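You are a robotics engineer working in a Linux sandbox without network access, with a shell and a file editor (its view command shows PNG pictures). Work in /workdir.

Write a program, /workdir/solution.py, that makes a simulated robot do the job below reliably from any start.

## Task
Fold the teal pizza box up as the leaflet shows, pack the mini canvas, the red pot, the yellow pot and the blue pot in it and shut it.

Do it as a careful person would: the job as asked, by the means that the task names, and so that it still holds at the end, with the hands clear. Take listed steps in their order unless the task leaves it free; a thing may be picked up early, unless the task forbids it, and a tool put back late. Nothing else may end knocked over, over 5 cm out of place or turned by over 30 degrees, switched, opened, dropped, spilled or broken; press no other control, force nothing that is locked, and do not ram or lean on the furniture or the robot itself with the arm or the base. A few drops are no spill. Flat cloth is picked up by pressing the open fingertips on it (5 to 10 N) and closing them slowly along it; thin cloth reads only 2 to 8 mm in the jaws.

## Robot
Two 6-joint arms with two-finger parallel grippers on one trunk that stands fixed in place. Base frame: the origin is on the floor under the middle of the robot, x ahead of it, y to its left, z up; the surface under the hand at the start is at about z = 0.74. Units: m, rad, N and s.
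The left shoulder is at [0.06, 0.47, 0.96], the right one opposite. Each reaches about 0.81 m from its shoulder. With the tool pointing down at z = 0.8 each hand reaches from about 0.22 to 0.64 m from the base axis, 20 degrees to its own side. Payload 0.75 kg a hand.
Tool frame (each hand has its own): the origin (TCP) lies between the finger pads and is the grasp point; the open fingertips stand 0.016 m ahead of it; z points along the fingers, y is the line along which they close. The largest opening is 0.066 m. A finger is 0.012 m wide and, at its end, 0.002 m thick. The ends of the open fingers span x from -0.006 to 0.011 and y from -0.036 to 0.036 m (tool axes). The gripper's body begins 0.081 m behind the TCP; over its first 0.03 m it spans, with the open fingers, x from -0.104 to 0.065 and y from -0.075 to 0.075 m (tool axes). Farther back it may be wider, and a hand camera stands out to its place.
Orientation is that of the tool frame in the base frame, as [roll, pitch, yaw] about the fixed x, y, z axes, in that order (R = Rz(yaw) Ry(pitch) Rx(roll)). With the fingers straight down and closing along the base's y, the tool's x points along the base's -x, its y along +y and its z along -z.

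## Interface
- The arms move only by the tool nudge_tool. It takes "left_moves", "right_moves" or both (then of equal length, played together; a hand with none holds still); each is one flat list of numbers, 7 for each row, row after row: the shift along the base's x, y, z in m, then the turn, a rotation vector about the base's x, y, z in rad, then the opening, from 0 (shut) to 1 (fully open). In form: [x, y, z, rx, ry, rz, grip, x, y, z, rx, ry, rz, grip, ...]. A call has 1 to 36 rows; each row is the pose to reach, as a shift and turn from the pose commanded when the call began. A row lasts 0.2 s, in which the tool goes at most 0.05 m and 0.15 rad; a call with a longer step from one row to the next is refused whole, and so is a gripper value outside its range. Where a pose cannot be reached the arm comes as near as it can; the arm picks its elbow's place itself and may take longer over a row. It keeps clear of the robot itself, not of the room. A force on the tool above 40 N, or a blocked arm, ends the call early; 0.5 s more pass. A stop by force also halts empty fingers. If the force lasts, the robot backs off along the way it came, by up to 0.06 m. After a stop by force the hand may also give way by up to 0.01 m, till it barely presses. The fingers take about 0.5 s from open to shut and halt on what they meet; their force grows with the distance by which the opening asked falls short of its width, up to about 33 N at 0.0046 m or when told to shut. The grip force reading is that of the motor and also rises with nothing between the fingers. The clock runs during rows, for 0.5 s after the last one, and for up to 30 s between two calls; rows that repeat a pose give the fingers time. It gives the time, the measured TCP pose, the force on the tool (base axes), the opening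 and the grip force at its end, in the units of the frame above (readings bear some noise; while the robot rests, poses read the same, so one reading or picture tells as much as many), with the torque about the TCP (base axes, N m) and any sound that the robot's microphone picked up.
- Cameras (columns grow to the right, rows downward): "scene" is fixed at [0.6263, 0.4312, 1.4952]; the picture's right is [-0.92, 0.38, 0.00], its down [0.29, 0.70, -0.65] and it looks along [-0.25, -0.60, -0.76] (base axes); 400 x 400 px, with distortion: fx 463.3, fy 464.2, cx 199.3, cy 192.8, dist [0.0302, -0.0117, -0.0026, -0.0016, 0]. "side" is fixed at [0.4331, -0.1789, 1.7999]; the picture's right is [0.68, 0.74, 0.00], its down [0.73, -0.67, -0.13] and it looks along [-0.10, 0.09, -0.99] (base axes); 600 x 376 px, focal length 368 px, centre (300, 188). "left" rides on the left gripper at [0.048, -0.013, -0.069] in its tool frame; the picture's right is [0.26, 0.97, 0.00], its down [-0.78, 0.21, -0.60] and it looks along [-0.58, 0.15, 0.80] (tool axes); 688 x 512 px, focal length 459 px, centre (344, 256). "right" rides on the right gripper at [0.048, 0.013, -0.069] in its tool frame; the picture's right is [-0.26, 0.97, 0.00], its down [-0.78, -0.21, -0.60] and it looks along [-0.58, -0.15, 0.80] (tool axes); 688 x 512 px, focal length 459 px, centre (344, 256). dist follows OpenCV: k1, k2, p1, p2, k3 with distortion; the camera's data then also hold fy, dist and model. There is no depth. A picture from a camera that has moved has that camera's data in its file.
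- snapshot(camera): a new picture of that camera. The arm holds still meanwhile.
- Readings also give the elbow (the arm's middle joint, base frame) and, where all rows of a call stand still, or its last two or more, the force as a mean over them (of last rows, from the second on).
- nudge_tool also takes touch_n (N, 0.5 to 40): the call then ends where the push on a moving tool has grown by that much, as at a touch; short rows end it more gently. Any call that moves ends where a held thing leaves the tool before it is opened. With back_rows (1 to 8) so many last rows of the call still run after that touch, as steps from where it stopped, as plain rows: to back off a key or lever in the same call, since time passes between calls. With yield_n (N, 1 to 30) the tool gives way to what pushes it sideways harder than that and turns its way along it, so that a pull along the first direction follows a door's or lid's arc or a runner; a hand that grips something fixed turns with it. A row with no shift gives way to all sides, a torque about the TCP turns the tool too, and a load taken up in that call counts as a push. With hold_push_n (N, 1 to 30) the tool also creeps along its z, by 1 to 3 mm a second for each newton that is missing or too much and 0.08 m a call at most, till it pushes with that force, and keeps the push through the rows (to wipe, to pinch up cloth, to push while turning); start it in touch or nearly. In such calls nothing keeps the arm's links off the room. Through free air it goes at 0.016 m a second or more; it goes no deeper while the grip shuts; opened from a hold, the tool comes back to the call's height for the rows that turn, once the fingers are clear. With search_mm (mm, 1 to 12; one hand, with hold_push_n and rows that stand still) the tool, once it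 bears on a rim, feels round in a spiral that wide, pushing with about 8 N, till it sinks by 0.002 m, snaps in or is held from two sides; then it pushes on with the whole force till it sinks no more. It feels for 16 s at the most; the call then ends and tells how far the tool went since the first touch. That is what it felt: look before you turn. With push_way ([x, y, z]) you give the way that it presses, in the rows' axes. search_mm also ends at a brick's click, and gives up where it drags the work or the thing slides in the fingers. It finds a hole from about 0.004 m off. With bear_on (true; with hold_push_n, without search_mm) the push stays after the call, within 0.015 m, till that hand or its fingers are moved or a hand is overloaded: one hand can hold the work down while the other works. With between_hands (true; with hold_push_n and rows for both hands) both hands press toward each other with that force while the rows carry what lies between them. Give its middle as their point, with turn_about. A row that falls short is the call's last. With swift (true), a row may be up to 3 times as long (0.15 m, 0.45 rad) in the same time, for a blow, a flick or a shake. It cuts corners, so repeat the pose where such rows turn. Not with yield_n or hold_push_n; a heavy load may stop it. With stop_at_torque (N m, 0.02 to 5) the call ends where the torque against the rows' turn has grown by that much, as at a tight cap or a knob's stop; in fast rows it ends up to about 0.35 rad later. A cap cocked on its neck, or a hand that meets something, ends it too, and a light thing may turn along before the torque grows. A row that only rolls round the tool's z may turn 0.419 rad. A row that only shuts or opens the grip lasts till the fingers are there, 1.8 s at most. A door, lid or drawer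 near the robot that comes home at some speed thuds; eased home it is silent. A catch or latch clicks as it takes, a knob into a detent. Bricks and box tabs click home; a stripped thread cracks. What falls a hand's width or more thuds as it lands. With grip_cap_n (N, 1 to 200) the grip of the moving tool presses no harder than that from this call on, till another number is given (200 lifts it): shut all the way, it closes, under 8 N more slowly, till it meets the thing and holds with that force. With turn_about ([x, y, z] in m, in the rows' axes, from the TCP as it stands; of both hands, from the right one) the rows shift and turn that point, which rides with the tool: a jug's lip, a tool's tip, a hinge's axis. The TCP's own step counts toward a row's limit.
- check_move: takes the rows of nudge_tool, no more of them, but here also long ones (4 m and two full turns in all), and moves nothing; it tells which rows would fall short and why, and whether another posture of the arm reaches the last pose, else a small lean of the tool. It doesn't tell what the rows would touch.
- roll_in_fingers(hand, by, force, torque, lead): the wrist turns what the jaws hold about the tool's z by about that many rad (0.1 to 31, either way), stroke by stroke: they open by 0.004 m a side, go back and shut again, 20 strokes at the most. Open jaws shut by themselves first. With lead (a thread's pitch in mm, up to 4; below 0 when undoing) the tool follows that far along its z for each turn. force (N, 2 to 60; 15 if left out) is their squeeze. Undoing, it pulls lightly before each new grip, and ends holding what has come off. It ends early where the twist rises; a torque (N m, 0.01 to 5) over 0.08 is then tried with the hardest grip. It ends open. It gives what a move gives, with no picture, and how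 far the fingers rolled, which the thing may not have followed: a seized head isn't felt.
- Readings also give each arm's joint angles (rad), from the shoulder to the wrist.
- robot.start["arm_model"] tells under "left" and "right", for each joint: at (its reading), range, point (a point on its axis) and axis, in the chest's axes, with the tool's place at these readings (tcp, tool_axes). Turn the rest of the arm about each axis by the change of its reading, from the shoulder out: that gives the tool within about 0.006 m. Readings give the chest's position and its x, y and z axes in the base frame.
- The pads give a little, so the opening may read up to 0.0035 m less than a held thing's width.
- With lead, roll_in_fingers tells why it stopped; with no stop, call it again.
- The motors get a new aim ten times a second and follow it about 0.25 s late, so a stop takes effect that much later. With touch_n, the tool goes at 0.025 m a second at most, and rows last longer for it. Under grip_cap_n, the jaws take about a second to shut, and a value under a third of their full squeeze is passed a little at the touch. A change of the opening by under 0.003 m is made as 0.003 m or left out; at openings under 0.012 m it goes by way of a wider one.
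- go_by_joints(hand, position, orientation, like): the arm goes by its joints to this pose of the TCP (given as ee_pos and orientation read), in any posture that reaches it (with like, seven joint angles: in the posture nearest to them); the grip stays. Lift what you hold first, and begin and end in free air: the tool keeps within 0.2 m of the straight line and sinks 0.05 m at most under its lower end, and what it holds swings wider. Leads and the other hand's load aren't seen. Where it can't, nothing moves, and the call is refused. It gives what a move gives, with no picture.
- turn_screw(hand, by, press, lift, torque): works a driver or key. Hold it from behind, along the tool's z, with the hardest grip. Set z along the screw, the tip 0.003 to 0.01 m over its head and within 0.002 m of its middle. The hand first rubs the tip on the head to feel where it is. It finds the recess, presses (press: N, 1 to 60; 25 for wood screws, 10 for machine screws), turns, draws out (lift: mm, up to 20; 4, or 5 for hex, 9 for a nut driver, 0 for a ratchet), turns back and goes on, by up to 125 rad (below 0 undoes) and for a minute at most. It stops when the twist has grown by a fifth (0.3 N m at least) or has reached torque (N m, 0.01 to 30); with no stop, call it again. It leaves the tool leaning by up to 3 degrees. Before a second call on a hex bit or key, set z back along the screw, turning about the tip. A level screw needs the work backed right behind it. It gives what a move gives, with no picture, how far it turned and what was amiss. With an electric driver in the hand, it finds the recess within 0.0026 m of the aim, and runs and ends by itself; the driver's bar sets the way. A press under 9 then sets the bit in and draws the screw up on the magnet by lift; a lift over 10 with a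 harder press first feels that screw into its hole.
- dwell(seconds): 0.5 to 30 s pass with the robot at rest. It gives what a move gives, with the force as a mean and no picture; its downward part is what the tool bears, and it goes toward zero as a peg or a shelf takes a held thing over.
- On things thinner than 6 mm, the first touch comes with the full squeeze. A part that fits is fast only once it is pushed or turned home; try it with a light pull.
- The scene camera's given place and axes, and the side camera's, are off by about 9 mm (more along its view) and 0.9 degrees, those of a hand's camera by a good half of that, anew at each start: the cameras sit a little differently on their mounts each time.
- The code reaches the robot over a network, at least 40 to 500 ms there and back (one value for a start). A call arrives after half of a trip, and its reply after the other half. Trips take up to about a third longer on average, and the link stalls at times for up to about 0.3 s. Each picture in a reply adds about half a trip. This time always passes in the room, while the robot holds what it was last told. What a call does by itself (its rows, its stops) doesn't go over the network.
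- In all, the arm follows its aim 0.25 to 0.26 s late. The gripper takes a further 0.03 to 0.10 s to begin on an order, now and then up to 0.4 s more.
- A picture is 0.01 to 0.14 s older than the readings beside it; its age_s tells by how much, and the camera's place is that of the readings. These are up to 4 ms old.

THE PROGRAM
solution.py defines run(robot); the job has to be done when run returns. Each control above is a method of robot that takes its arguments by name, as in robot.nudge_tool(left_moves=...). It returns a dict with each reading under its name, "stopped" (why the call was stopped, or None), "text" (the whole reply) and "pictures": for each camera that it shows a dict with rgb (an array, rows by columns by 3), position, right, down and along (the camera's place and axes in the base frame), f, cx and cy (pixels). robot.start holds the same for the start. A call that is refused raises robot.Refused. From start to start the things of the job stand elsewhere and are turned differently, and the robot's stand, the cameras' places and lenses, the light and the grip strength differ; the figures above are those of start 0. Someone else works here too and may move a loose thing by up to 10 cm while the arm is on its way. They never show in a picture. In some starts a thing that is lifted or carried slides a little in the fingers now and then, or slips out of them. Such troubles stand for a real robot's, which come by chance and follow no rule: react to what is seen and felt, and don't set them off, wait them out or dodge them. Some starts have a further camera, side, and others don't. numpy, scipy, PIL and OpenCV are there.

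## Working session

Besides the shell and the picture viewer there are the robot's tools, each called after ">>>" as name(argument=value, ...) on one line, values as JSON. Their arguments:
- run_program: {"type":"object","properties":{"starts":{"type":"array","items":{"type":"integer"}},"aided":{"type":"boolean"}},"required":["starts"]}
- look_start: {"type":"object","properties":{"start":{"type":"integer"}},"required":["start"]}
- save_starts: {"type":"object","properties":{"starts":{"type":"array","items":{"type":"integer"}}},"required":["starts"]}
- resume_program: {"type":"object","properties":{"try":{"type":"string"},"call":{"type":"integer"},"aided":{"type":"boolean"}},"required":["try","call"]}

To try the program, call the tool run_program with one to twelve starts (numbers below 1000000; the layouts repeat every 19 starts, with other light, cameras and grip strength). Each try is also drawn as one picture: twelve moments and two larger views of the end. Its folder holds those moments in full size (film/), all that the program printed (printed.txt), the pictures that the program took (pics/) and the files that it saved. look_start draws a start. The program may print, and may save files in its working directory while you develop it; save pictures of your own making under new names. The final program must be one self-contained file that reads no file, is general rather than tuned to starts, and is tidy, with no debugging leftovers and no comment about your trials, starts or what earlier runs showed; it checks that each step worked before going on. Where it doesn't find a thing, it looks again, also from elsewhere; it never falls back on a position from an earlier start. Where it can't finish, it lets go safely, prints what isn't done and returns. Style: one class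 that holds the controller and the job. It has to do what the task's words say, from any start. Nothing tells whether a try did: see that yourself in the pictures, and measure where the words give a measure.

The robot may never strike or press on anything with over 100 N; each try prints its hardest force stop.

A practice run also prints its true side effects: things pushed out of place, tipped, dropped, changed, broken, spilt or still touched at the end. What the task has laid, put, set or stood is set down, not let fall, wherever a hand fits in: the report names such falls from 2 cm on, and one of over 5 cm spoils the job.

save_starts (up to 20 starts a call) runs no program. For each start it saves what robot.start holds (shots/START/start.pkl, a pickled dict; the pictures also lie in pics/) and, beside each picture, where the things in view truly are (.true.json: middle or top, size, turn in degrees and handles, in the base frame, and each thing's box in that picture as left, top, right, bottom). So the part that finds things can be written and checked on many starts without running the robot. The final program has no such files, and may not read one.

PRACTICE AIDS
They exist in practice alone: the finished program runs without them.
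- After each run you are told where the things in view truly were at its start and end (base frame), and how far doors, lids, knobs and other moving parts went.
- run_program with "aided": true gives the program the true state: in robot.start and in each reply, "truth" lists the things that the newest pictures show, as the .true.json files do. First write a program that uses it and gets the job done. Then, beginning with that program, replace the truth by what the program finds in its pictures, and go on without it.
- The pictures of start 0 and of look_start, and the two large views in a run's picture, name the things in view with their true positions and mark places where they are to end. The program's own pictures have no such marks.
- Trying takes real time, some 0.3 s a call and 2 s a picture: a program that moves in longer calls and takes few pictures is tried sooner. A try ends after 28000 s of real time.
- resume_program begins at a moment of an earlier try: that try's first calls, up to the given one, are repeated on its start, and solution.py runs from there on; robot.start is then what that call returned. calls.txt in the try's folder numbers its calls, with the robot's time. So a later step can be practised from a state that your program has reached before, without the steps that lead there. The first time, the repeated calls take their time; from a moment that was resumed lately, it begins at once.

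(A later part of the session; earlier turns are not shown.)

```bash
cd /workdir; cat src/c_see.py src/d_look.py
```

```text
    # --------------------------------------------------------------------------- the filter

    def assume(self, place, value, spread):
        """Replace what is known of a part of the state."""
        index = np.atleast_1d(np.arange(STATE_SIZE)[place])
        self.cov[index, :] = self.cov[:, index] = 0
        self.mean[index] = value
        self.cov[index, index] = np.square(spread)

    def disturb(self, distance, turn):
        """Allow for the box having slid on the table."""
        index = BOX.start + np.array([0, 1, 5])
        self.cov[index, index] += np.square([distance, distance, turn])

    def expect(self, angles, spread):
        for name, angle in angles.items():
            self.assume(CREASE[name], angle, spread)

    def angle(self, name):
        return self.mean[CREASE[name]]

    def doubt(self, name):
        return np.sqrt(self.cov[CREASE[name], CREASE[name]])

    def view(self, camera, reply=None):
        """A picture, with its teal parts and the parts that the hand's own fingers leave free."""
        picture = (reply or self.call('snapshot', camera=camera))['pictures'][camera]
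        view = SimpleNamespace(camera=camera, picture=picture, teal=tealness(picture['rgb']))
        if camera in SIDE:
            view.joints, view.opening = self.joints(camera), self.width(camera)
        self.mask_robot(view)
        return view

    def mask_robot(self, view):
        """Mark the pixels that the robot's beam and the camera's own hand leave free."""
        view.free = np.zeros(view.teal.shape, np.float32)
        view.free[2:-2, 2:-2] = 1
        for face in BEAM:
            cv2.fillPoly(view.free, [np.int32(np.clip(self.pixels(view, face), -9000, 9000))], 0)
        if view.camera in SIDE:
            errors = np.sqrt(np.diag(self.cov)[ERRORS[view.camera]][9:12])
            for side in (-1, 1):
                outline = finger_outline(view.opening, side)
                outline[[0, 4]] += (outline[[0, 4]] - outline[[1, 3]]) * 0.4
                pixels = np.int32(project(view.picture, carry(self.tip_in_camera(view, self.mean), outline)))
                cv2.fillConvexPoly(view.free, cv2.convexHull(pixels), 0)
                cv2.polylines(view.free, [pixels], False, 0, int(14 + 12 * errors.min()))

    def tip_in_camera(self, view, states):
        mount = CAMERA_MOUNT[view.camera] @ rigid(states[..., ERRORS[view.camera]][..., 9:])
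        return np.linalg.inv(mount) @ TIP

    def camera_pose(self, view, states):
        errors = states[..., ERRORS[view.camera]]
        if view.camera in SIDE:
            return (self.tcp(view.camera, view.joints, states) @ rigid(states[..., JITTER])
                    @ CAMERA_MOUNT[view.camera] @ rigid(errors[..., 9:]))
        picture, given = view.picture, np.eye(4)
        given[:3] = np.c_[picture['right'], picture['down'], picture['along'], picture['position'] * 1000]
        return given @ rigid(errors)

    def pixels(self, view, points):
        """Where points of the room show in a picture."""
        return project(view.picture, carry(np.linalg.inv(self.camera_pose(view, self.mean)), points))

    def panels_in_camera(self, view, states):
        return np.linalg.inv(self.camera_pose(view, states))[..., None, :, :] @ panel_poses(states)

    def evidence(self, view):
        """For each pixel, how much it speaks for card (1) or against it (-1)."""
        dark = view.picture['rgb'].max(-1) < 60
        against = np.where(view.teal < -0.06, 1.0, np.where(dark, 0.1, 0.4))
        return np.float32(np.where(view.teal > 0.1, 1.0, -against) * view.free)

    def silhouettes(self, view, states, shrink):
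        """The box as the picture would show it in each of these states, drawn small."""
        poses = self.panels_in_camera(view, states)
        rings = [np.int32(np.clip(project(view.picture, carry(poses[:, k], ring)), -4000, 4000) * 16 / shrink - 6)
                 for k, ring in enumerate(RINGS)]
        for outlines in zip(*rings):
            drawing = np.zeros(np.array(view.teal.shape) // shrink, np.uint8)
            for outline in outlines:
                cv2.fillPoly(drawing, [outline], 1, shift=4)
            yield drawing

    def visible_edges(self, view, state):
        """Pairs of points along the edges where card should show against something else."""
        poses = self.panels_in_camera(view, state)
        eye = np.linalg.inv(poses)[EDGES.panel, :3, 3]
        points = EDGES.points + np.sign(eye[:, 2:]) * HALF_CARD * Z
        sight = (eye - points) / length(eye - points)[:, None]
        probe = np.maximum(length(eye - points) * 2.5 / view.picture['f'], 1)[:, None] * EDGES.normals
        inside, outside = (first_face(poses, np.zeros(3), on_panels(poses, EDGES.panel, points + probe * k))
                           for k in (-1, 1))
        cut_shows = EDGES.cut & ((sight * EDGES.normals).sum(1) * 2 * HALF_CARD > length(probe))
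        seen = on_panels(poses, EDGES.panel, points)
        keep = ((abs(inside - 1) < 0.01) & (abs(sight[:, 2]) > 0.25) & (seen[:, 2] > 40)
                & (np.isinf(outside) | cut_shows & (outside > 1.02))
                & (sample(view.free, project(view.picture, seen)) > 0.99))
        along = np.cross(Z, EDGES.normals) * np.sign(eye[:, 2:])
        return EDGES.panel[keep], np.stack([points, points + along])[:, keep]

    def edge_offsets(self, view, pixels, normals, radius, card):
        """How far along each normal the nearest strong end of the teal lies, and how strong it is."""
        offsets = np.arange(-np.ceil(radius.max()) - 3, np.ceil(radius.max()) + 4)
        line = pixels[:, None] + normals[:, None] * offsets[:, None]
        teal = sample(view.teal, line)
        inner, outer = teal[:, :-4], teal[:, 4:]
        strength = np.clip((inner - outer) / 0.3, 0, None) * (inner > 0.08) * (outer < 0.08)
        if card:
            free = sample(view.free, line)
            strength *= free[:, :-4] * free[:, 4:] * np.clip(0.3 - outer / 0.06, 0.3, 1)
        drop = np.maximum(teal[:, 1:-3] - teal[:, 3:-1], 0)
        offsets = offsets[2:-2]
        score = np.minimum(strength, 1) * drop * np.exp(-np.square(offsets / radius[:, None]))
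        best = np.clip((score * (abs(offsets) <= radius[:, None])).argmax(1), 1, len(offsets) - 2)
        rows, near = np.arange(len(pixels))[:, None], best[:, None] + (-1, 0, 1)
        weights = np.square(drop[rows, near]) + 1e-9
        found = (offsets[near] * weights).sum(1) / weights.sum(1)
        return found, np.minimum(strength[rows[:, 0], best], 1) * (abs(found) <= radius)

    def root(self):
        """Matrix that turns independent unit errors into errors of the state."""
        values, vectors = np.linalg.eigh(self.cov)
        return (vectors * np.sqrt(np.abs(values)))[:, values > 1e-10]

    def fit_edges(self, view, edges_of, root, guess, card=True):
        """Fit edges of the model to a picture. Gives the state, its covariance and the match."""
        radius = None
        for _ in range(9):
            state = self.mean + root @ guess
            place, noise = edges_of(state)
            if len(noise) < 12:
                return None
            ends = project(view.picture, place(state))
            normals = (ends[1] - ends[0])[:, ::-1] * (-1, 1)
            normals /= length(normals)[:, None] + 1e-9
            moved = project(view.picture, place(state + 0.01 * root.T))[:, 0]
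            slopes = ((moved - ends[0]) * normals).sum(-1).T / 0.01
            radius = (min(2.5 * np.percentile(length(slopes), 90), 20 if card else 70)
                      if radius is None else radius * 0.7)
            reach = np.clip(3 * length(slopes), 4, max(radius, 4))
            found, strength = self.edge_offsets(view, ends[0], normals, reach, card)
            target = found + slopes @ guess
            for scale in (1, 0.5, 0.3):
                miss = target - slopes @ guess
                weights = strength / (1 + np.square(miss / (reach * scale))) ** 2 / np.square(noise)
                information = np.eye(len(guess)) + slopes.T @ (slopes * weights[:, None])
                guess = np.linalg.solve(information, slopes.T @ (weights * target))
        matched = (strength > 0.15) & (abs(target - slopes @ guess) < 2.5)
        return SimpleNamespace(mean=self.mean + root @ guess, cov=root @ np.linalg.solve(information, root.T),
                               matched=matched.sum(), share=matched.mean(), surprise=length(guess))

    def fit_outline(self, view, root):
        """Search the likely states for one whose silhouette covers the teal of the picture."""
        def dots(states):
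            seen = on_panels(self.panels_in_camera(view, states), DOTS.panel, DOTS.points)
            return project(view.picture, seen)

        pixels = dots(self.mean)
        shown = sample(view.free, pixels) > 0
        slopes = (dots(self.mean + 0.01 * root.T) - pixels)[:, shown].reshape(root.shape[1], -1) / 0.01
        ways, sizes, _ = np.linalg.svd(slopes / np.sqrt(shown.sum() + 1), full_matrices=False)
        ways = ways[:, sizes > 1.5]
        if not ways.size:
            return np.zeros(root.shape[1])
        shrink = 4 if view.camera in SIDE else 2
        evidence = cv2.resize(self.evidence(view), np.flip(view.teal.shape) // shrink, interpolation=cv2.INTER_AREA)
        random = np.random.default_rng(0)
        centre, spread = np.zeros(ways.shape[1]), np.eye(ways.shape[1]) * 1.5
        for _ in range(9):
            trials = np.vstack([centre, random.multivariate_normal(centre, spread, 160)])
            drawings = self.silhouettes(view, self.mean + trials @ (root @ ways).T, shrink)
            scores = np.array([np.vdot(evidence, drawing) for drawing in drawings]) - 6 * length(trials) ** 2
            best = trials[np.argsort(-scores)[:20]]
            spread = 0.15 * spread + 0.85 * (best - centre).T @ (best - centre) / len(best)
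            centre = best.mean(0)
        return ways @ centre

    def absorb(self, view):
        """Update the state from the box's edges in a picture. Gives how many points fitted."""
        def edges_of(state):
            panels, ends = self.visible_edges(view, state)

            def place(states):
                return on_panels(self.panels_in_camera(view, states)[..., None, :, :, :], panels, ends)
            return place, np.hypot(1.5 * view.picture['f'] / length(place(state)[0]), 1.5)

        self.assume(JITTER, 0, [0.7] * 3 + [0.2] * 3)
        root = self.root()
        fits = [self.fit_edges(view, edges_of, root, guess)
                for guess in (np.zeros(root.shape[1]), self.fit_outline(view, root))]
        fit = max(filter(None, fits), key=lambda fit: fit.matched - fit.surprise ** 2 / 2, default=None)
        self.last_fit = fit
        fitted = fit is not None and fit.matched >= 20 and fit.share > 0.5
        if fitted:
            self.mean, self.cov = fit.mean, fit.cov
        self.assume(JITTER, 0, 0)
        return fit.matched if fitted else 0

    def absorb_fingers(self, view):
        """Learn how the camera sits from the open fingers, once card has shown all round them."""
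        arm = self.arms[view.camera]
        if arm.sighted or view.opening < OPEN - 1:
            return
        arm.backdrop = np.maximum(arm.backdrop, view.teal)
        ends = []
        for side in (-1, 1):
            corners = finger_outline(view.opening, side)
            for start, end, reach in ((1, 0, 0.5), (2, 3, 1), (3, 4, 0.5)):
                way = corners[end] - corners[start]
                points = corners[start] + np.linspace(0.1, 0.9, 10)[:, None] * way * reach
                ends.append([points, points + way / length(way) * side * (start - end)])
        ends = np.concatenate(ends, 1)

        def place(states):
            return carry(self.tip_in_camera(view, states)[..., None, :, :], ends)

        root = self.root()
        fit = self.fit_edges(SimpleNamespace(picture=view.picture, teal=arm.backdrop),
                             lambda state: (place, np.full(ends.shape[1], 3.0)), root,
                             np.zeros(root.shape[1]), card=False)
        if fit.share > 0.8:
            self.mean, self.cov, arm.sighted = fit.mean, fit.cov, True
            self.mask_robot(view)

    def search_box(self, views, centre, spans):
        """The likeliest places and turns of the box, folded as it is believed to be."""
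        state = self.mean.copy()
        state[BOX] = 0, 0, TABLE, 0, 0, 0
        dots = on_panels(panel_poses(state), DOTS.panel, DOTS.points)[::2]
        maps = [cv2.GaussianBlur(self.evidence(view), (0, 0), 3) for view in views]

        def ranked(middle, reach, steps):
            axes = (mid + np.arange(-span, span + 1, step) for mid, span, step in zip(middle, reach, steps))
            grid = np.stack(np.meshgrid(*axes), -1).reshape(-1, 3)
            scores = []
            for part in np.array_split(grid, len(grid) // 500 + 1):
                points = carry(shift(part * (1, 1, 0)) @ spin(Z, part[:, 2]), dots)
                scores += list(sum(sample(evidence, self.pixels(view, points)).mean(1)
                                   for view, evidence in zip(views, maps)))
            return grid[np.argsort(scores)[::-1]]

        places, rest = [], ranked(centre, spans, (20, 20, 8))
        while len(rest) and len(places) < 4:
            places.append(ranked(rest[0], (20, 20, 8), (5, 5, 2))[0])
            rest = rest[abs(wrap(rest[:, 2] - rest[0, 2])) > 28]
        return places

    def suppose_box(self, place):
        self.assume(BOX, (place[0], place[1], TABLE, 0, 0, place[2]), (25, 25, 0.3, 0.05, 0.05, 6))

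    def choose_place(self, places, views):
        """Adopt the place of the box under which most edges fit. Tells whether enough do."""
        before, outcomes = (self.mean, self.cov), []
        for place in places:
            self.mean, self.cov = before[0].copy(), before[1].copy()
            self.suppose_box(place)
            outcomes.append((sum(self.absorb(view) for view in views), self.mean, self.cov))
        matched, *after = max(outcomes, key=lambda outcome: outcome[0])
        self.mean, self.cov = after if matched > 60 * len(views) else before
        return matched > 60 * len(views)

    def spot(self, view, name, near=None):
        """Pose of the middle of a thing's top in a picture, or None if it doesn't show."""
        thing = THINGS[name]
        low, size = ((190, -280), (540, 780)) if near is None else (near[:2] - 150, (300, 300))
        x, y = np.mgrid[:size[0], :size[1]] + np.reshape(low, (2, 1, 1))
        points = np.stack([x, y, np.full(x.shape, TABLE + thing.height)], -1)
        pixels = self.pixels(view, points)
        top = sample(np.float32(view.picture['rgb']), pixels)
        sharp = length(points - self.camera_pose(view, self.mean)[:3, 3]) < 1.2 * view.picture['f']
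        usable = cv2.erode(np.uint8(sample(view.free, pixels) * sharp > 0.9), np.ones((29, 29), np.uint8),
                           borderValue=0)
        score, cell, turn = spot_pot(top, usable, thing.colour) if thing.colour else spot_canvas(top, usable)
        self.last_score = score
        return shift(points[tuple(cell)]) @ spin(Z, turn) if score > 1 else None

    # --------------------------------------------------------------------------- looking

    def park(self, hand):
        """Take a hand up and aside, where it is out of the other's way."""
        if length(self.goal(hand)[:3, 3] - REST[hand]) > 20:
            self.rise(hand, 130)
            self.glide(hand, Aim(shift(REST[hand]) @ tool(20 * SIDE[hand])))

    def peer(self, hand, target, look, height, lean=0, roll=0):
        """Take a picture of a point over the open fingers, from as near this pose as is safe."""
        target = np.asarray(target, float)
        point = target + height * (Z - heading(look) * np.tan(np.radians(SIGHT + lean)))
        for _ in range(20):
            pose = shift(point) @ spin(heading(look), roll) @ tool(look, lean, look + 180)
            if inside(AIRSPACE, point) and self.reaches(hand, pose):
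                break
            point = point + 0.1 * (REST[hand] - point) * (1, 1, 0)
            sight = target - point
            if length(sight[:2]) > 30:
                look = bearing(sight)
            lean = np.clip(np.degrees(np.arctan2(length(sight[:2]), height)) - SIGHT, -20, 30)
        if length(self.goal(OTHER[hand])[:2, 3] - point[:2]) < 280 and not self.arms[OTHER[hand]].busy:
            self.park(OTHER[hand])
        self.glide(hand, Aim(pose, OPEN))
        self.move(hand, Aim(pose))
        return self.view(hand)

    def in_room(self, x, y, z=0):
        """A point of the box frame."""
        return carry(box_pose(self.mean), (x, y, z))

    def find_blank(self):
        views = [self.view(camera, self.robot.start) for camera in self.robot.start['pictures']]
        for hand in SIDE:
            self.park(hand)
        views.append(self.view('scene'))
        self.search_box(views, (400, -100, 0), (200, 240, 176))
```

```bash
cd /workdir; cat dev3.py dev4.py dev5.py dev6.py
```

```text
from dev2 import *
class D3(D2):
    def drag(s,h,x,y,yaw):
        s.fix(); R=tool(-90)
        s.hold(h,0,40,R,15)
        c0,B0=s.c,s.B; s.c=np.array([x,y,.74]); s.B=Rz(rad(yaw))
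        s.path(**{h:s.W((0,40,3.5),R,66,-15*Z)},v=0.01); s.path(**{h:s.W((0,40,8),R,66)}); s.up(h); s.sh('dragged',h); s.fix()
    def ratchet(s,h,out,hinge,L,along,look,name,high=48,last=46,a0=6,F=20,tilt=0,jump=True,cycles=2,clamp=True,keep=False):
        u=hd(out); t=np.cross(Z,u); R0=lean(tool(look),tilt,out+90); a=hinge-a0; o=min(66,L+a0+7); r0=9; yaw=0
        def P(r,o,g=None,f=F,z=4.5,y=0):
            R=Rz(rad(yaw+y))@lean(R0,r,out+180); Fv=-f*Z; arm=-np.sign(R[:,1]@u)*R[:,1]*o/2000+R[:,2]*0.014
            return s.F(u*a+t*along+Z*z,R,-u,o,g,np.r_[Fv,np.clip((r-r0-1.5)/4,0,1)*np.cross(arm,Fv)])
        T=lambda: (s.B.T@s.r[h+'_torque'])@t
        O=lambda: s.r[h+'_opening']*1000; G=lambda: s.r[h+'_finger_force']
        say=lambda x: print(f"{x}:{s.ang(name):.0f}/o{O():.0f}/g{G():.0f}/z{s.r[h+'_torque'][2]:.1f}",end=' ')
        arc=lambda r1,r2,*a,**k: [P(x,*a,**k) for x in np.linspace(r1,r2,int(abs(r2-r1)/5)+2)[1:]]
        r=-1.5
        if jump: s.jump(h,*P(r,o,z=70)[:2])
        s.path(**{h:P(r,o,f=0,z=12)}); s.settle(h)
        s.path(**{h:[P(r,o,f=2,z=5),P(r,o)]},v=0.006); s.sh('press',h)
        while T()<0 and r<4: r+=1.5; s.path(**{h:P(r,o)})
        while T()>-0.15 and r>-9: r-=0.7; s.path(**{h:P(r,o)})
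        r0=r+0.4; w=L+a0; g=w-8; print(f'r0 {r0:.1f}',end=' ')
        s.path(**{h:[P(r0,o),P(r0,w,g)]},kw=dict(grip_cap_n=11),hold=3); say('grip')
        s.path(**{h:[P(r0+8,w,g),P(r0+3,w,g),P(r0+3,w+5),P(r0,w+5)]},hold=1); say('first'); th=2; done=0
        for k in range(8):
            top=17 if k==0 else high
            w=min(O(),a0+L*np.cos(rad(th))); g=w-9
            s.path(**{h:P(r0,w,g)},hold=3,kw=dict(grip_cap_n=11 if k==0 else 15)); say('\ngrip'); r=r0; z0=s.r[h+'_torque'][2]
            for r1 in np.linspace(r0,top,3 if k==0 else 6)[1:]:
                w=O()
                if w-9<g-3.2: g=w-9
                s.path(**{h:arc(r,r1,w,g)},w=0.08); r=r1; say(f'r{r:.0f}')
                if G()<3: break
                yaw+=np.clip(s.r[h+'_torque'][2],-.5,.5)*4
            ok=G()>3; w=O(); peak=th+r-r0-(0 if ok else 8); rest=max(th,0.57*(peak-12)); rb=min(r,r0+rest-th+3); th=rest
            s.path(**{h:arc(r,rb,w,g)+[P(rb,x,f=12) for x in np.linspace(w,min(66,w+9),3)[1:]]+arc(rb,r0,min(66,w+9))}); say(f'back(y{yaw:.0f} th{th:.0f})'); yaw=0
            done+=ok and k>0
            if done>=cycles: break
        w=O()
        if clamp:
            r0=-5; w=min(O(),a0+L*np.cos(rad(th))); s.path(**{h:P(1,w,w-9)},hold=2,kw=dict(grip_cap_n=16)); say('\ngrip')
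            for k in range(12):
                w=O()
                if w<8: break
                s.path(**{h:[P(1,w-1,max(w-9,0),y=10),P(1,w-3,max(w-12,0),y=-10),P(1,w-4,max(w-12,0))]},w=.14); say('wig')
            a=hinge-1.4; w=3
            s.path(**{h:arc(1,last,w,0,f=6)}); say('top'); s.path(**{h:arc(last,0,w,0,f=4)})
            if keep: return
            w=40
        s.path(**{h:P(0,w,f=0,z=9)}); s.up(h); s.sh('\ndone',h)
    def ear(s,h,sx,sy,look,name,top=145,r=36,z=30,tilt=0):
        c=np.array([86.5*sx,88.3*sy,0]); sg=sx*sy
        def P(a,o,z=z,dx=0,g=None):
            Q=Rz(rad(a*sg)); return s.W(c+Q@np.array([dx*sx,r*sy,z]),Q@tool(look),o)
        s.jump(h,*P(-10,50,100,2)[:2]); s.path(**{h:[P(-10,50,70,2),P(-10,50,z,2)]}); s.settle(h,n=1)
        s.path(**{h:[P(-10,25,z,2),P(-10,0)]},hold=4,kw=dict(grip_cap_n=12))
        s.path(**{h:[P(a,0) for a in np.linspace(0,top,15)[1:]]},w=.14); s.call('dwell',seconds=7); s.sh('ear',h)
        rest=0.6*top
        s.path(**{h:[P(a,0) for a in np.linspace(top,rest,8)[1:]]},w=.14); s.path(**{h:P(rest,30)},hold=1); s.up(h,100); s.sh('ear',h)
from dev3 import *
class D4(D3):
    def ratchet(s,h,out,hinge,L,along,look,name,tops=(9,12,14,18,26,46),a0=7,F=20,tilt=0,jump=True,last=46,tries=14,v=0):
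        u=hd(out); t=np.cross(Z,u); R0=lean(tool(look),tilt,out+90); a=hinge-a0; o=min(66,L+a0+7); r0=9
        def P(r,o,g=None,f=F,z=4.5,y=0):
            R=Rz(rad(y))@lean(R0,r,out+180); Fv=-f*Z; arm=-np.sign(R[:,1]@u)*R[:,1]*o/2000+R[:,2]*0.014
            return s.F(u*a+t*along+Z*z,R,-u,o,None if g is None else max(g,0),np.r_[Fv,np.clip((r-r0-1.5)/4,0,1)*np.cross(arm,Fv)])
        T=lambda: (s.B.T@s.r[h+'_torque'])@t
        O=lambda: s.r[h+'_opening']*1000; G=lambda: s.r[h+'_finger_force']
        say=lambda x: print(f"{x}:{s.ang(name):.0f}/o{O():.0f}/g{G():.0f}",end=' ')
        arc=lambda r1,r2,*a,**k: [P(x,*a,**k) for x in np.linspace(r1,r2,int(abs(r2-r1)/5)+2)[1:]]
        go=lambda x,**k: s.path(**{h:x},**k)
        r=-1.5
        if jump: s.jump(h,*P(r,o,z=70)[:2])
        go(P(r,o,f=0,z=12)); s.settle(h)
        go([P(r,o,f=2,z=5),P(r,o)],v=0.006); s.sh('press',h)
        while T()<0 and r<4: r+=1.5; go(P(r,o))
        while T()>-0.15 and r>-9: r-=0.7; go(P(r,o))
        r0=r+0.4; print(f'r0 {r0:.1f}',end=' '); k=0; th=0; done=False; w0=None
        for n in range(tries):
            r=r0+(1.2 if th>3 else 0); w=a0+L*np.cos(rad(th))+1.5
            go([P(r,o),P(r,w,w-9)],hold=2,kw=dict(grip_cap_n=10 if th<15 else 15))
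            for i in range(3):
                if G()>6: break
                w=O(); go(P(r,w-3,w-9),hold=2)
            say('\ngrip'); w=O()
            if th<12 and k>0 and w-L*np.cos(rad(th))<a0-4:
                d=a0-1-(w-L*np.cos(rad(th))); go([P(r,w,o),P(r,o),P(r,o,f=0,z=8)]); a-=d; go([P(r,o,f=0,z=8),P(r,o,f=2,z=5),P(r,o)]); print(f'shift {d:.1f}',end=''); continue
            if th>24:
                for i in range(10):
                    go([P(r,w-1,w-9,y=7),P(r,w-3,w-12,y=-7),P(r,w-4,w-12)],w=.14); say('wig'); gain=w-O(); w=O()
                    if w<8 or gain<2.5: break
                if w<8: done=True; break
            top=tops[min(k,len(tops)-1)]; w2=w-a0*(1-np.cos(rad(top)))
            go([P(r+top*x,w+(w2-w)*x*x,w-9+(w2-w)*x*x) for x in np.linspace(0,1,int(top/5)+2)[1:]],w=0.08); say(f'up{top}')
            if G()>3 or O()<w-12 and th>24:
                rest=max(th,0.57*(th+top*1.1-12)); rb=r+rest-th+2.5; th=rest; k+=1; w=O()
                go(arc(r+top,rb,w,w-9)+[P(rb,x,f=12) for x in np.linspace(w,o,4)[1:]]+arc(rb,r0+1,o))
            else:
                k=max(k-1,0); th=max(0,th-2)
                go([P(r+top,w,o,f=12),P(r+top,w,o,f=12)]+arc(r+top,r+8,w,o,f=12)+[P(r+8,o)]+arc(r+8,r0+1,o))
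            say('back')
        w=o
        if done:
            r0=-5; a=hinge-1.4; w=3
            go(arc(1,last,w,0,f=6)); say('top'); go(arc(last,0,w,0,f=4)); w=45
        go(P(0,w,f=0,z=9)); s.up(h); s.sh('\ndone',h)
from dev4 import *
class D5(D4):
    def hold(s,h,x,y,R,push=20,high=90,jump=True):
        z=4.5+4.8*abs(R[2,0])
        if jump: s.jump(h,*s.W((x,y,high),R)[:2])
        else: s.path(**{h:s.W((x,y,high),R,66)})
        s.path(**{h:s.W((x,y,12),R,66)}); s.settle(h,n=1)
        s.path(**{h:[s.W((x,y,z),R,66,-2*Z),s.W((x,y,z-1),R,66,-push*Z)]},v=0.006); s.sh('hold',h)
    def unhold(s,h,z=90):
        p=s.goal[h][0].copy(); s.path(**{h:[(p+Z*.004,),(np.r_[p[:2],.74+z/1000],)]})
    def under(s,x=55):
        h='right'; R=tool(-90)
        s.path(right=[s.W((92,-20,95),R,50)]); s.path(right=s.W((92,-20,25),R,50)); s.settle(h,n=1)
        s.path(right=[s.W((90,-20,25),R,25),s.W((88,-20,25),R,0)],hold=4,kw=dict(grip_cap_n=18)); s.sh('clamp',h)
        L=tool(180,58,270); P=lambda y,z:s.F((x,y,z),L,hd(270),66)
        s.jump('left',*P(-240,70)[:2]); s.path(left=P(-230,7),kw=dict(grip_cap_n=200)); s.settle('left'); s.sh('pre','left')
        s.path(right=s.W((88,-20,50),R,0)); s.sh('lift',h)
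        s.path(left=P(-182,6)); s.sh('under','left')
        s.path(right=[s.W((88,-20,32),R,0),s.W((90,-20,32),R,50),s.W((90,-20,32),R,50),s.W((90,-20,100),R,50)]); s.sh('down',h)
    def front1(s,x=55):
        P=lambda r,a,l,xx=x:s.F((xx,-91.5-r*np.cos(rad(a)),1.4+r*np.sin(rad(a))),tool(180,l,270),hd(270),66)
        for r,a,l in((88,15,58),(75,30,58),(60,45,58),(48,65,52),(44,85,48),(44,93,45)):
            s.path(left=P(r,a,l),v=.012)
        s.call('dwell',seconds=4); s.sh('up','left')
        s.path(left=[P(44,80,48),P(48,55,52),P(60,35,58),P(130,20,58)]); s.sh('rest','left')
    def front2(s,x=0,way=((-175,60,50,40),(-140,62,50,40),(-110,76,45,50),(-80,80,35,60),(-62,70,20,60),(-58,55,5,60),(-64,36,0,42),(-72,27,0,24),(-79,22,0,14),(-83,20,0,8))):
        for y,z,l,o in way:
            s.path(left=s.F((x,y,z),tool(180,l,270),hd(90),o),v=.012); s.sh(f'{y},{z}','left',parts='Rs Ls Rfe Lfe fw top iw')
    def curl(s,way,x=0,d=36,k=.16):
        for fw,top,iw,l,o in way:
            e=lambda a:np.array([0,-np.cos(rad(a)),np.sin(rad(a))]); n=e(fw+top+iw+90)
            p=np.array([x,-91.5,1.4])+51*e(fw)+6.9*e(fw+top)+d*e(fw+top+iw)-2*n
            f=k*min(1,top/14)/d*1000*n
            if o is None: o=np.clip(p[1]+95+max(p[2]-38,0),10,66)
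            s.path(left=s.F(p,tool(180,l,270),hd(90),o,None,f),v=.012); s.sh(f'{fw},{top},{iw}','left',parts='Rs Ls Rfe Lfe fw top iw'); s.snap('side' if 'side' in s.robot.start['pictures'] else 'scene') if 0 else 0
    def over(s,h,out,y,look=-90,top=160,f=8,r=38,hinge=86.5,dwell=0,start=55):
        u=hd(out); R=tool(look)
        def A(th,f=0,gap=0):
            e=u*np.cos(rad(th))+Z*np.sin(rad(th)); n=-u*np.sin(rad(th))+Z*np.cos(rad(th))
            p=u*hinge+Z*1.4+np.array([0,y,0])+e*r-n*(2+gap)
            if th<90: p=p+u*(51.3-r)*np.cos(rad(th))
            return s.F(p,R,u,66,None,f*n)
        if start: p=A(start,0,8); s.jump(h,np.r_[p[0][:2],.83],p[1]); s.path(**{h:p}); s.settle(h,n=1)
        s.path(**{h:[A(x,np.interp(x,[65,110,min(136,top-1),top],[0,3,3,f])) for x in np.linspace(65,top,8)]},v=.015,hold=2); s.sh(f'top{top} {f}',h)
        for i in range(0,dwell,30): s.call('dwell',seconds=min(30,dwell-i)); s.sh('dwell',h)
        s.path(**{h:[A(x,np.interp(x,[85,125],[0,3])) for x in np.linspace(top,85,5)[1:]]+[A(70,0,5)]},v=.02); s.sh('rest',h)
from dev5 import *
X=np.array([1.,0,0]); Y=np.array([0,1.,0])
def lidf(b,l=0):
    return np.array([0,91.5+51.3*np.cos(rad(b)),1.4+51.3*np.sin(rad(b))]),Rx(rad(b+l))
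def frame(z,y): return np.array([np.cross(y,z),y,z]).T
def wingpose(sx,w,sg,b,l=0,c=32,s0=128,d0=24,back=0):
    H,L=lidf(b,l); Wn=L@Ry(-sx*rad(w)); a=np.cos(rad(c))*Y+np.sin(rad(c))*sx*X
    return H+L@np.array([82*sx,s0,0])+Wn@(sx*d0*X+back*a),Wn@frame(-a,sg*Z)
def flappose(f,sg,b,l=0,d0=12,x=0,back=0):
    H,L=lidf(b,l); Fl=L@Rx(rad(f))
    return H+L@np.array([x,173.1,0])+Fl@Y*(d0+back),Fl@frame(-Y,sg*Z)
class D6(D5):
    def grab(s,x=0):
        R=tool(180); s.path(left=s.W((x,-88,75),R,40)); s.path(left=s.W((x,-88,22),R,40)); s.settle('left',n=1)
        s.path(left=s.W((x,-88,22),R,0),hold=4,kw=dict(grip_cap_n=20)); s.sh('grab','left')
    def tilted(s,a,f=0):
        Q=Rx(rad(a)); o=np.array([0,-93.,0]); return s.W(o+Q@(np.array([0,-88,22.])-o),Q@tool(180),0,-f*Z)
    def raise_lid(s,tilt=14):
        s.path(left=[s.tilted(a,2) for a in np.linspace(0,tilt,3)[1:]]); s.sh('tilt','left')
        P=lambda y,z,l:s.F((0,y,z),tool(180,l,90),hd(90),66)
        s.jump('right',*P(385,90,58)[:2]); s.path(right=P(375,30,58),kw=dict(grip_cap_n=200)); s.path(right=P(325,30,58)); s.sh('under','right')
        A=lambda b,l,r=232:P(91.5+r*np.cos(rad(b))+2*np.sin(rad(b)),r*np.sin(rad(b)),l)
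        s.path(left=s.tilted(0,8),right=A(20,55)); s.sh('20','right','left')
        for b,l in((45,48),(70,35),(92,25)): s.path(right=A(b,l)); s.sh(f'{b}','right')
        s.call('dwell',seconds=6)
        s.path(right=[A(70,35),A(42,48),A(42,48,290)]); s.sh('rest','right')
    def beta(s):
        for k in('lid','lid flap','left lid wing','right lid wing'):
            if k in s.seen:
                p=s.B.T@(np.array(s.tr[k]['centre' if k=='lid' else 'pivot'])-s.c)*1000; return np.degrees(np.arctan2(p[2]-1.4,p[1]-91.5)),k
        return 33.3,None
    def turn(s,x,y,yaw):
        s.c=np.array([x,y,.74]); s.B=Rz(rad(yaw)); s.path(left=[s.tilted(1,0),s.tilted(0,8)]); s.sh('turn','left'); s.fix()
    def wing(s,sx,sg,b0,b,top=150,**k):
        P=lambda w,o,back=0,b=b:s.W(*wingpose(sx,w,sg,b,0,back=back,**k),o)
        nm='Rw Lw lid flap'
        s.glide('right',*P(0,66,110,b0)[:2],1); s.path(right=P(0,66,0,b0)); s.settle('right',n=1); s.sh('at','right',parts=nm)
        s.path(right=P(0,0,0,b0),hold=4,kw=dict(grip_cap_n=200)); s.sh('clamp','right',parts=nm); s.path(right=P(0,0))
        for w in np.linspace(0,top,6)[1:]:
            s.path(right=[P(x,0) for x in np.linspace(w-top/5,w,4)[1:]],w=.14); s.sh(f'w{w:.0f} b{s.beta()[0]:.0f}','right',parts=nm)
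        s.call('dwell',seconds=7); s.sh('dwell','right',parts=nm)
        s.path(right=[P(x,0) for x in np.linspace(top,.6*top,6)[1:]],w=.14); s.path(right=P(.6*top,0,0,b0)); s.path(right=[P(.6*top,30,0,b0),P(.6*top,30,0,b0),P(.6*top,30,120,b0)]); s.sh(f'rest b{s.beta()[0]:.0f}','right',parts=nm)
    def tip_up(s,a):
        s.path(left=[s.tilted(x,8) for x in np.linspace(0,a,4)[1:]]); s.sh('tip','left')
        t=s.tr['teal pizza box']; s.c=np.array(t['centre']); s.B=Rz(rad(t['yaw']))@Rx(rad(t['tilt'])); s.c=s.c-s.B@Z*.0014; print('beta',s.beta())
    def flap(s,b0,b,top=120):
        P=lambda f,o,back=0,b=b:s.W(*flappose(f,1,b,0,back=back),o)
        nm='Rw Lw lid flap'
        s.glide('right',*P(0,66,70,b0)[:2],1); s.path(right=P(0,66,0,b0)); s.settle('right',n=1); s.sh('at','right',parts=nm)
        s.path(right=P(0,0,0,b0),hold=4,kw=dict(grip_cap_n=200)); s.sh('clamp','right',parts=nm); s.path(right=P(0,0))
        for w in np.linspace(0,top,5)[1:]:
            s.path(right=[P(x,0) for x in np.linspace(w-top/4,w,4)[1:]],w=.14); s.sh(f'f{w:.0f} b{s.beta()[0]:.0f}','right',parts=nm)
        s.call('dwell',seconds=7); s.sh('dwell','right',parts=nm)
        s.path(right=[P(x,0) for x in np.linspace(top,.6*top,6)[1:]],w=.14); s.path(right=P(.6*top,0,0,b0)); s.path(right=[P(.6*top,30,0,b0),P(.6*top,30,0,b0),P(.6*top,30,70,b0)]); s.sh(f'rest b{s.beta()[0]:.0f}','right',parts=nm)
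    def glide(s,h,p,R,o=None):
        q0=s.joints(h,*s.goal[h]); q1=s.joints(h,p,R); n=int(abs(q1-q0).max()/.12)+1
        s.path(**{h:[(*s.tip(h,q0+(q1-q0)*i/n),o) for i in range(1,n+1)]},v=.045,w=.14)
    def shut(s):
        nm='bw lid Rw Lw flap top'; L=tool(180,45,270)
        s.path(left=[s.W((0,-88,22),tool(180),30)]*2+[s.W((0,-88,80),tool(180),30),s.W((0,-84,75),L,0)]); s.fix()
        s.path(left=[s.W((0,-84,60),L,0),s.W((0,-84,54),L,0,-8*Z)],v=.008); s.sh('roof','left',parts=nm)
        def A(th,r,l,gap=0,f=0):
            H,Lf=lidf(min(th,90),max(th-90,0)); return s.F(H+Lf@np.array([0,r,-2-gap]),tool(180,l,90),hd(270),np.interp(th,[95,130],[66,0]),None,f*Lf[:,2])
        s.glide('right',*A(40,260,45)[:2],1); s.path(right=[A(20,230,58),A(20,162,58)]); s.sh('behind','right',parts=nm)
        for th,r,l in((45,158,58),(70,150,50),(90,130,38),(110,100,30),(130,85,25),(145,80,25),(158,80,25)):
            s.path(right=A(th,r,l,f=1),v=.012); s.sh(f'{th}','right',parts=nm)
        s.path(left=[s.W((0,-100,62),L,0),s.W((0,-105,92),L,0)]); s.sh('ready','left',parts=nm)
        s.path(left=s.W((0,-68,98),L,0,(0,2,0)),v=.008); s.sh('tuck','left',parts=nm)
        s.path(left=s.W((0,-76,62),L,0,(0,2,0)),right=A(170,80,25,f=2),v=.006); s.sh('in','left','right',parts=nm)
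        s.path(left=[s.W((0,-110,66),L,0),s.W((0,-140,100),L,0)]); s.sh('out','left',parts=nm)
        s.path(right=A(180,80,25,f=12),v=.005,hold=2); s.sh('down','right',parts=nm)
        s.call('dwell',seconds=7)
        s.path(right=[A(180,80,25,2),A(180,80,25,60)],v=.01); s.sh('free','right',parts=nm)
        s.call('dwell',seconds=5); s.sh('later','right',parts=nm)
```

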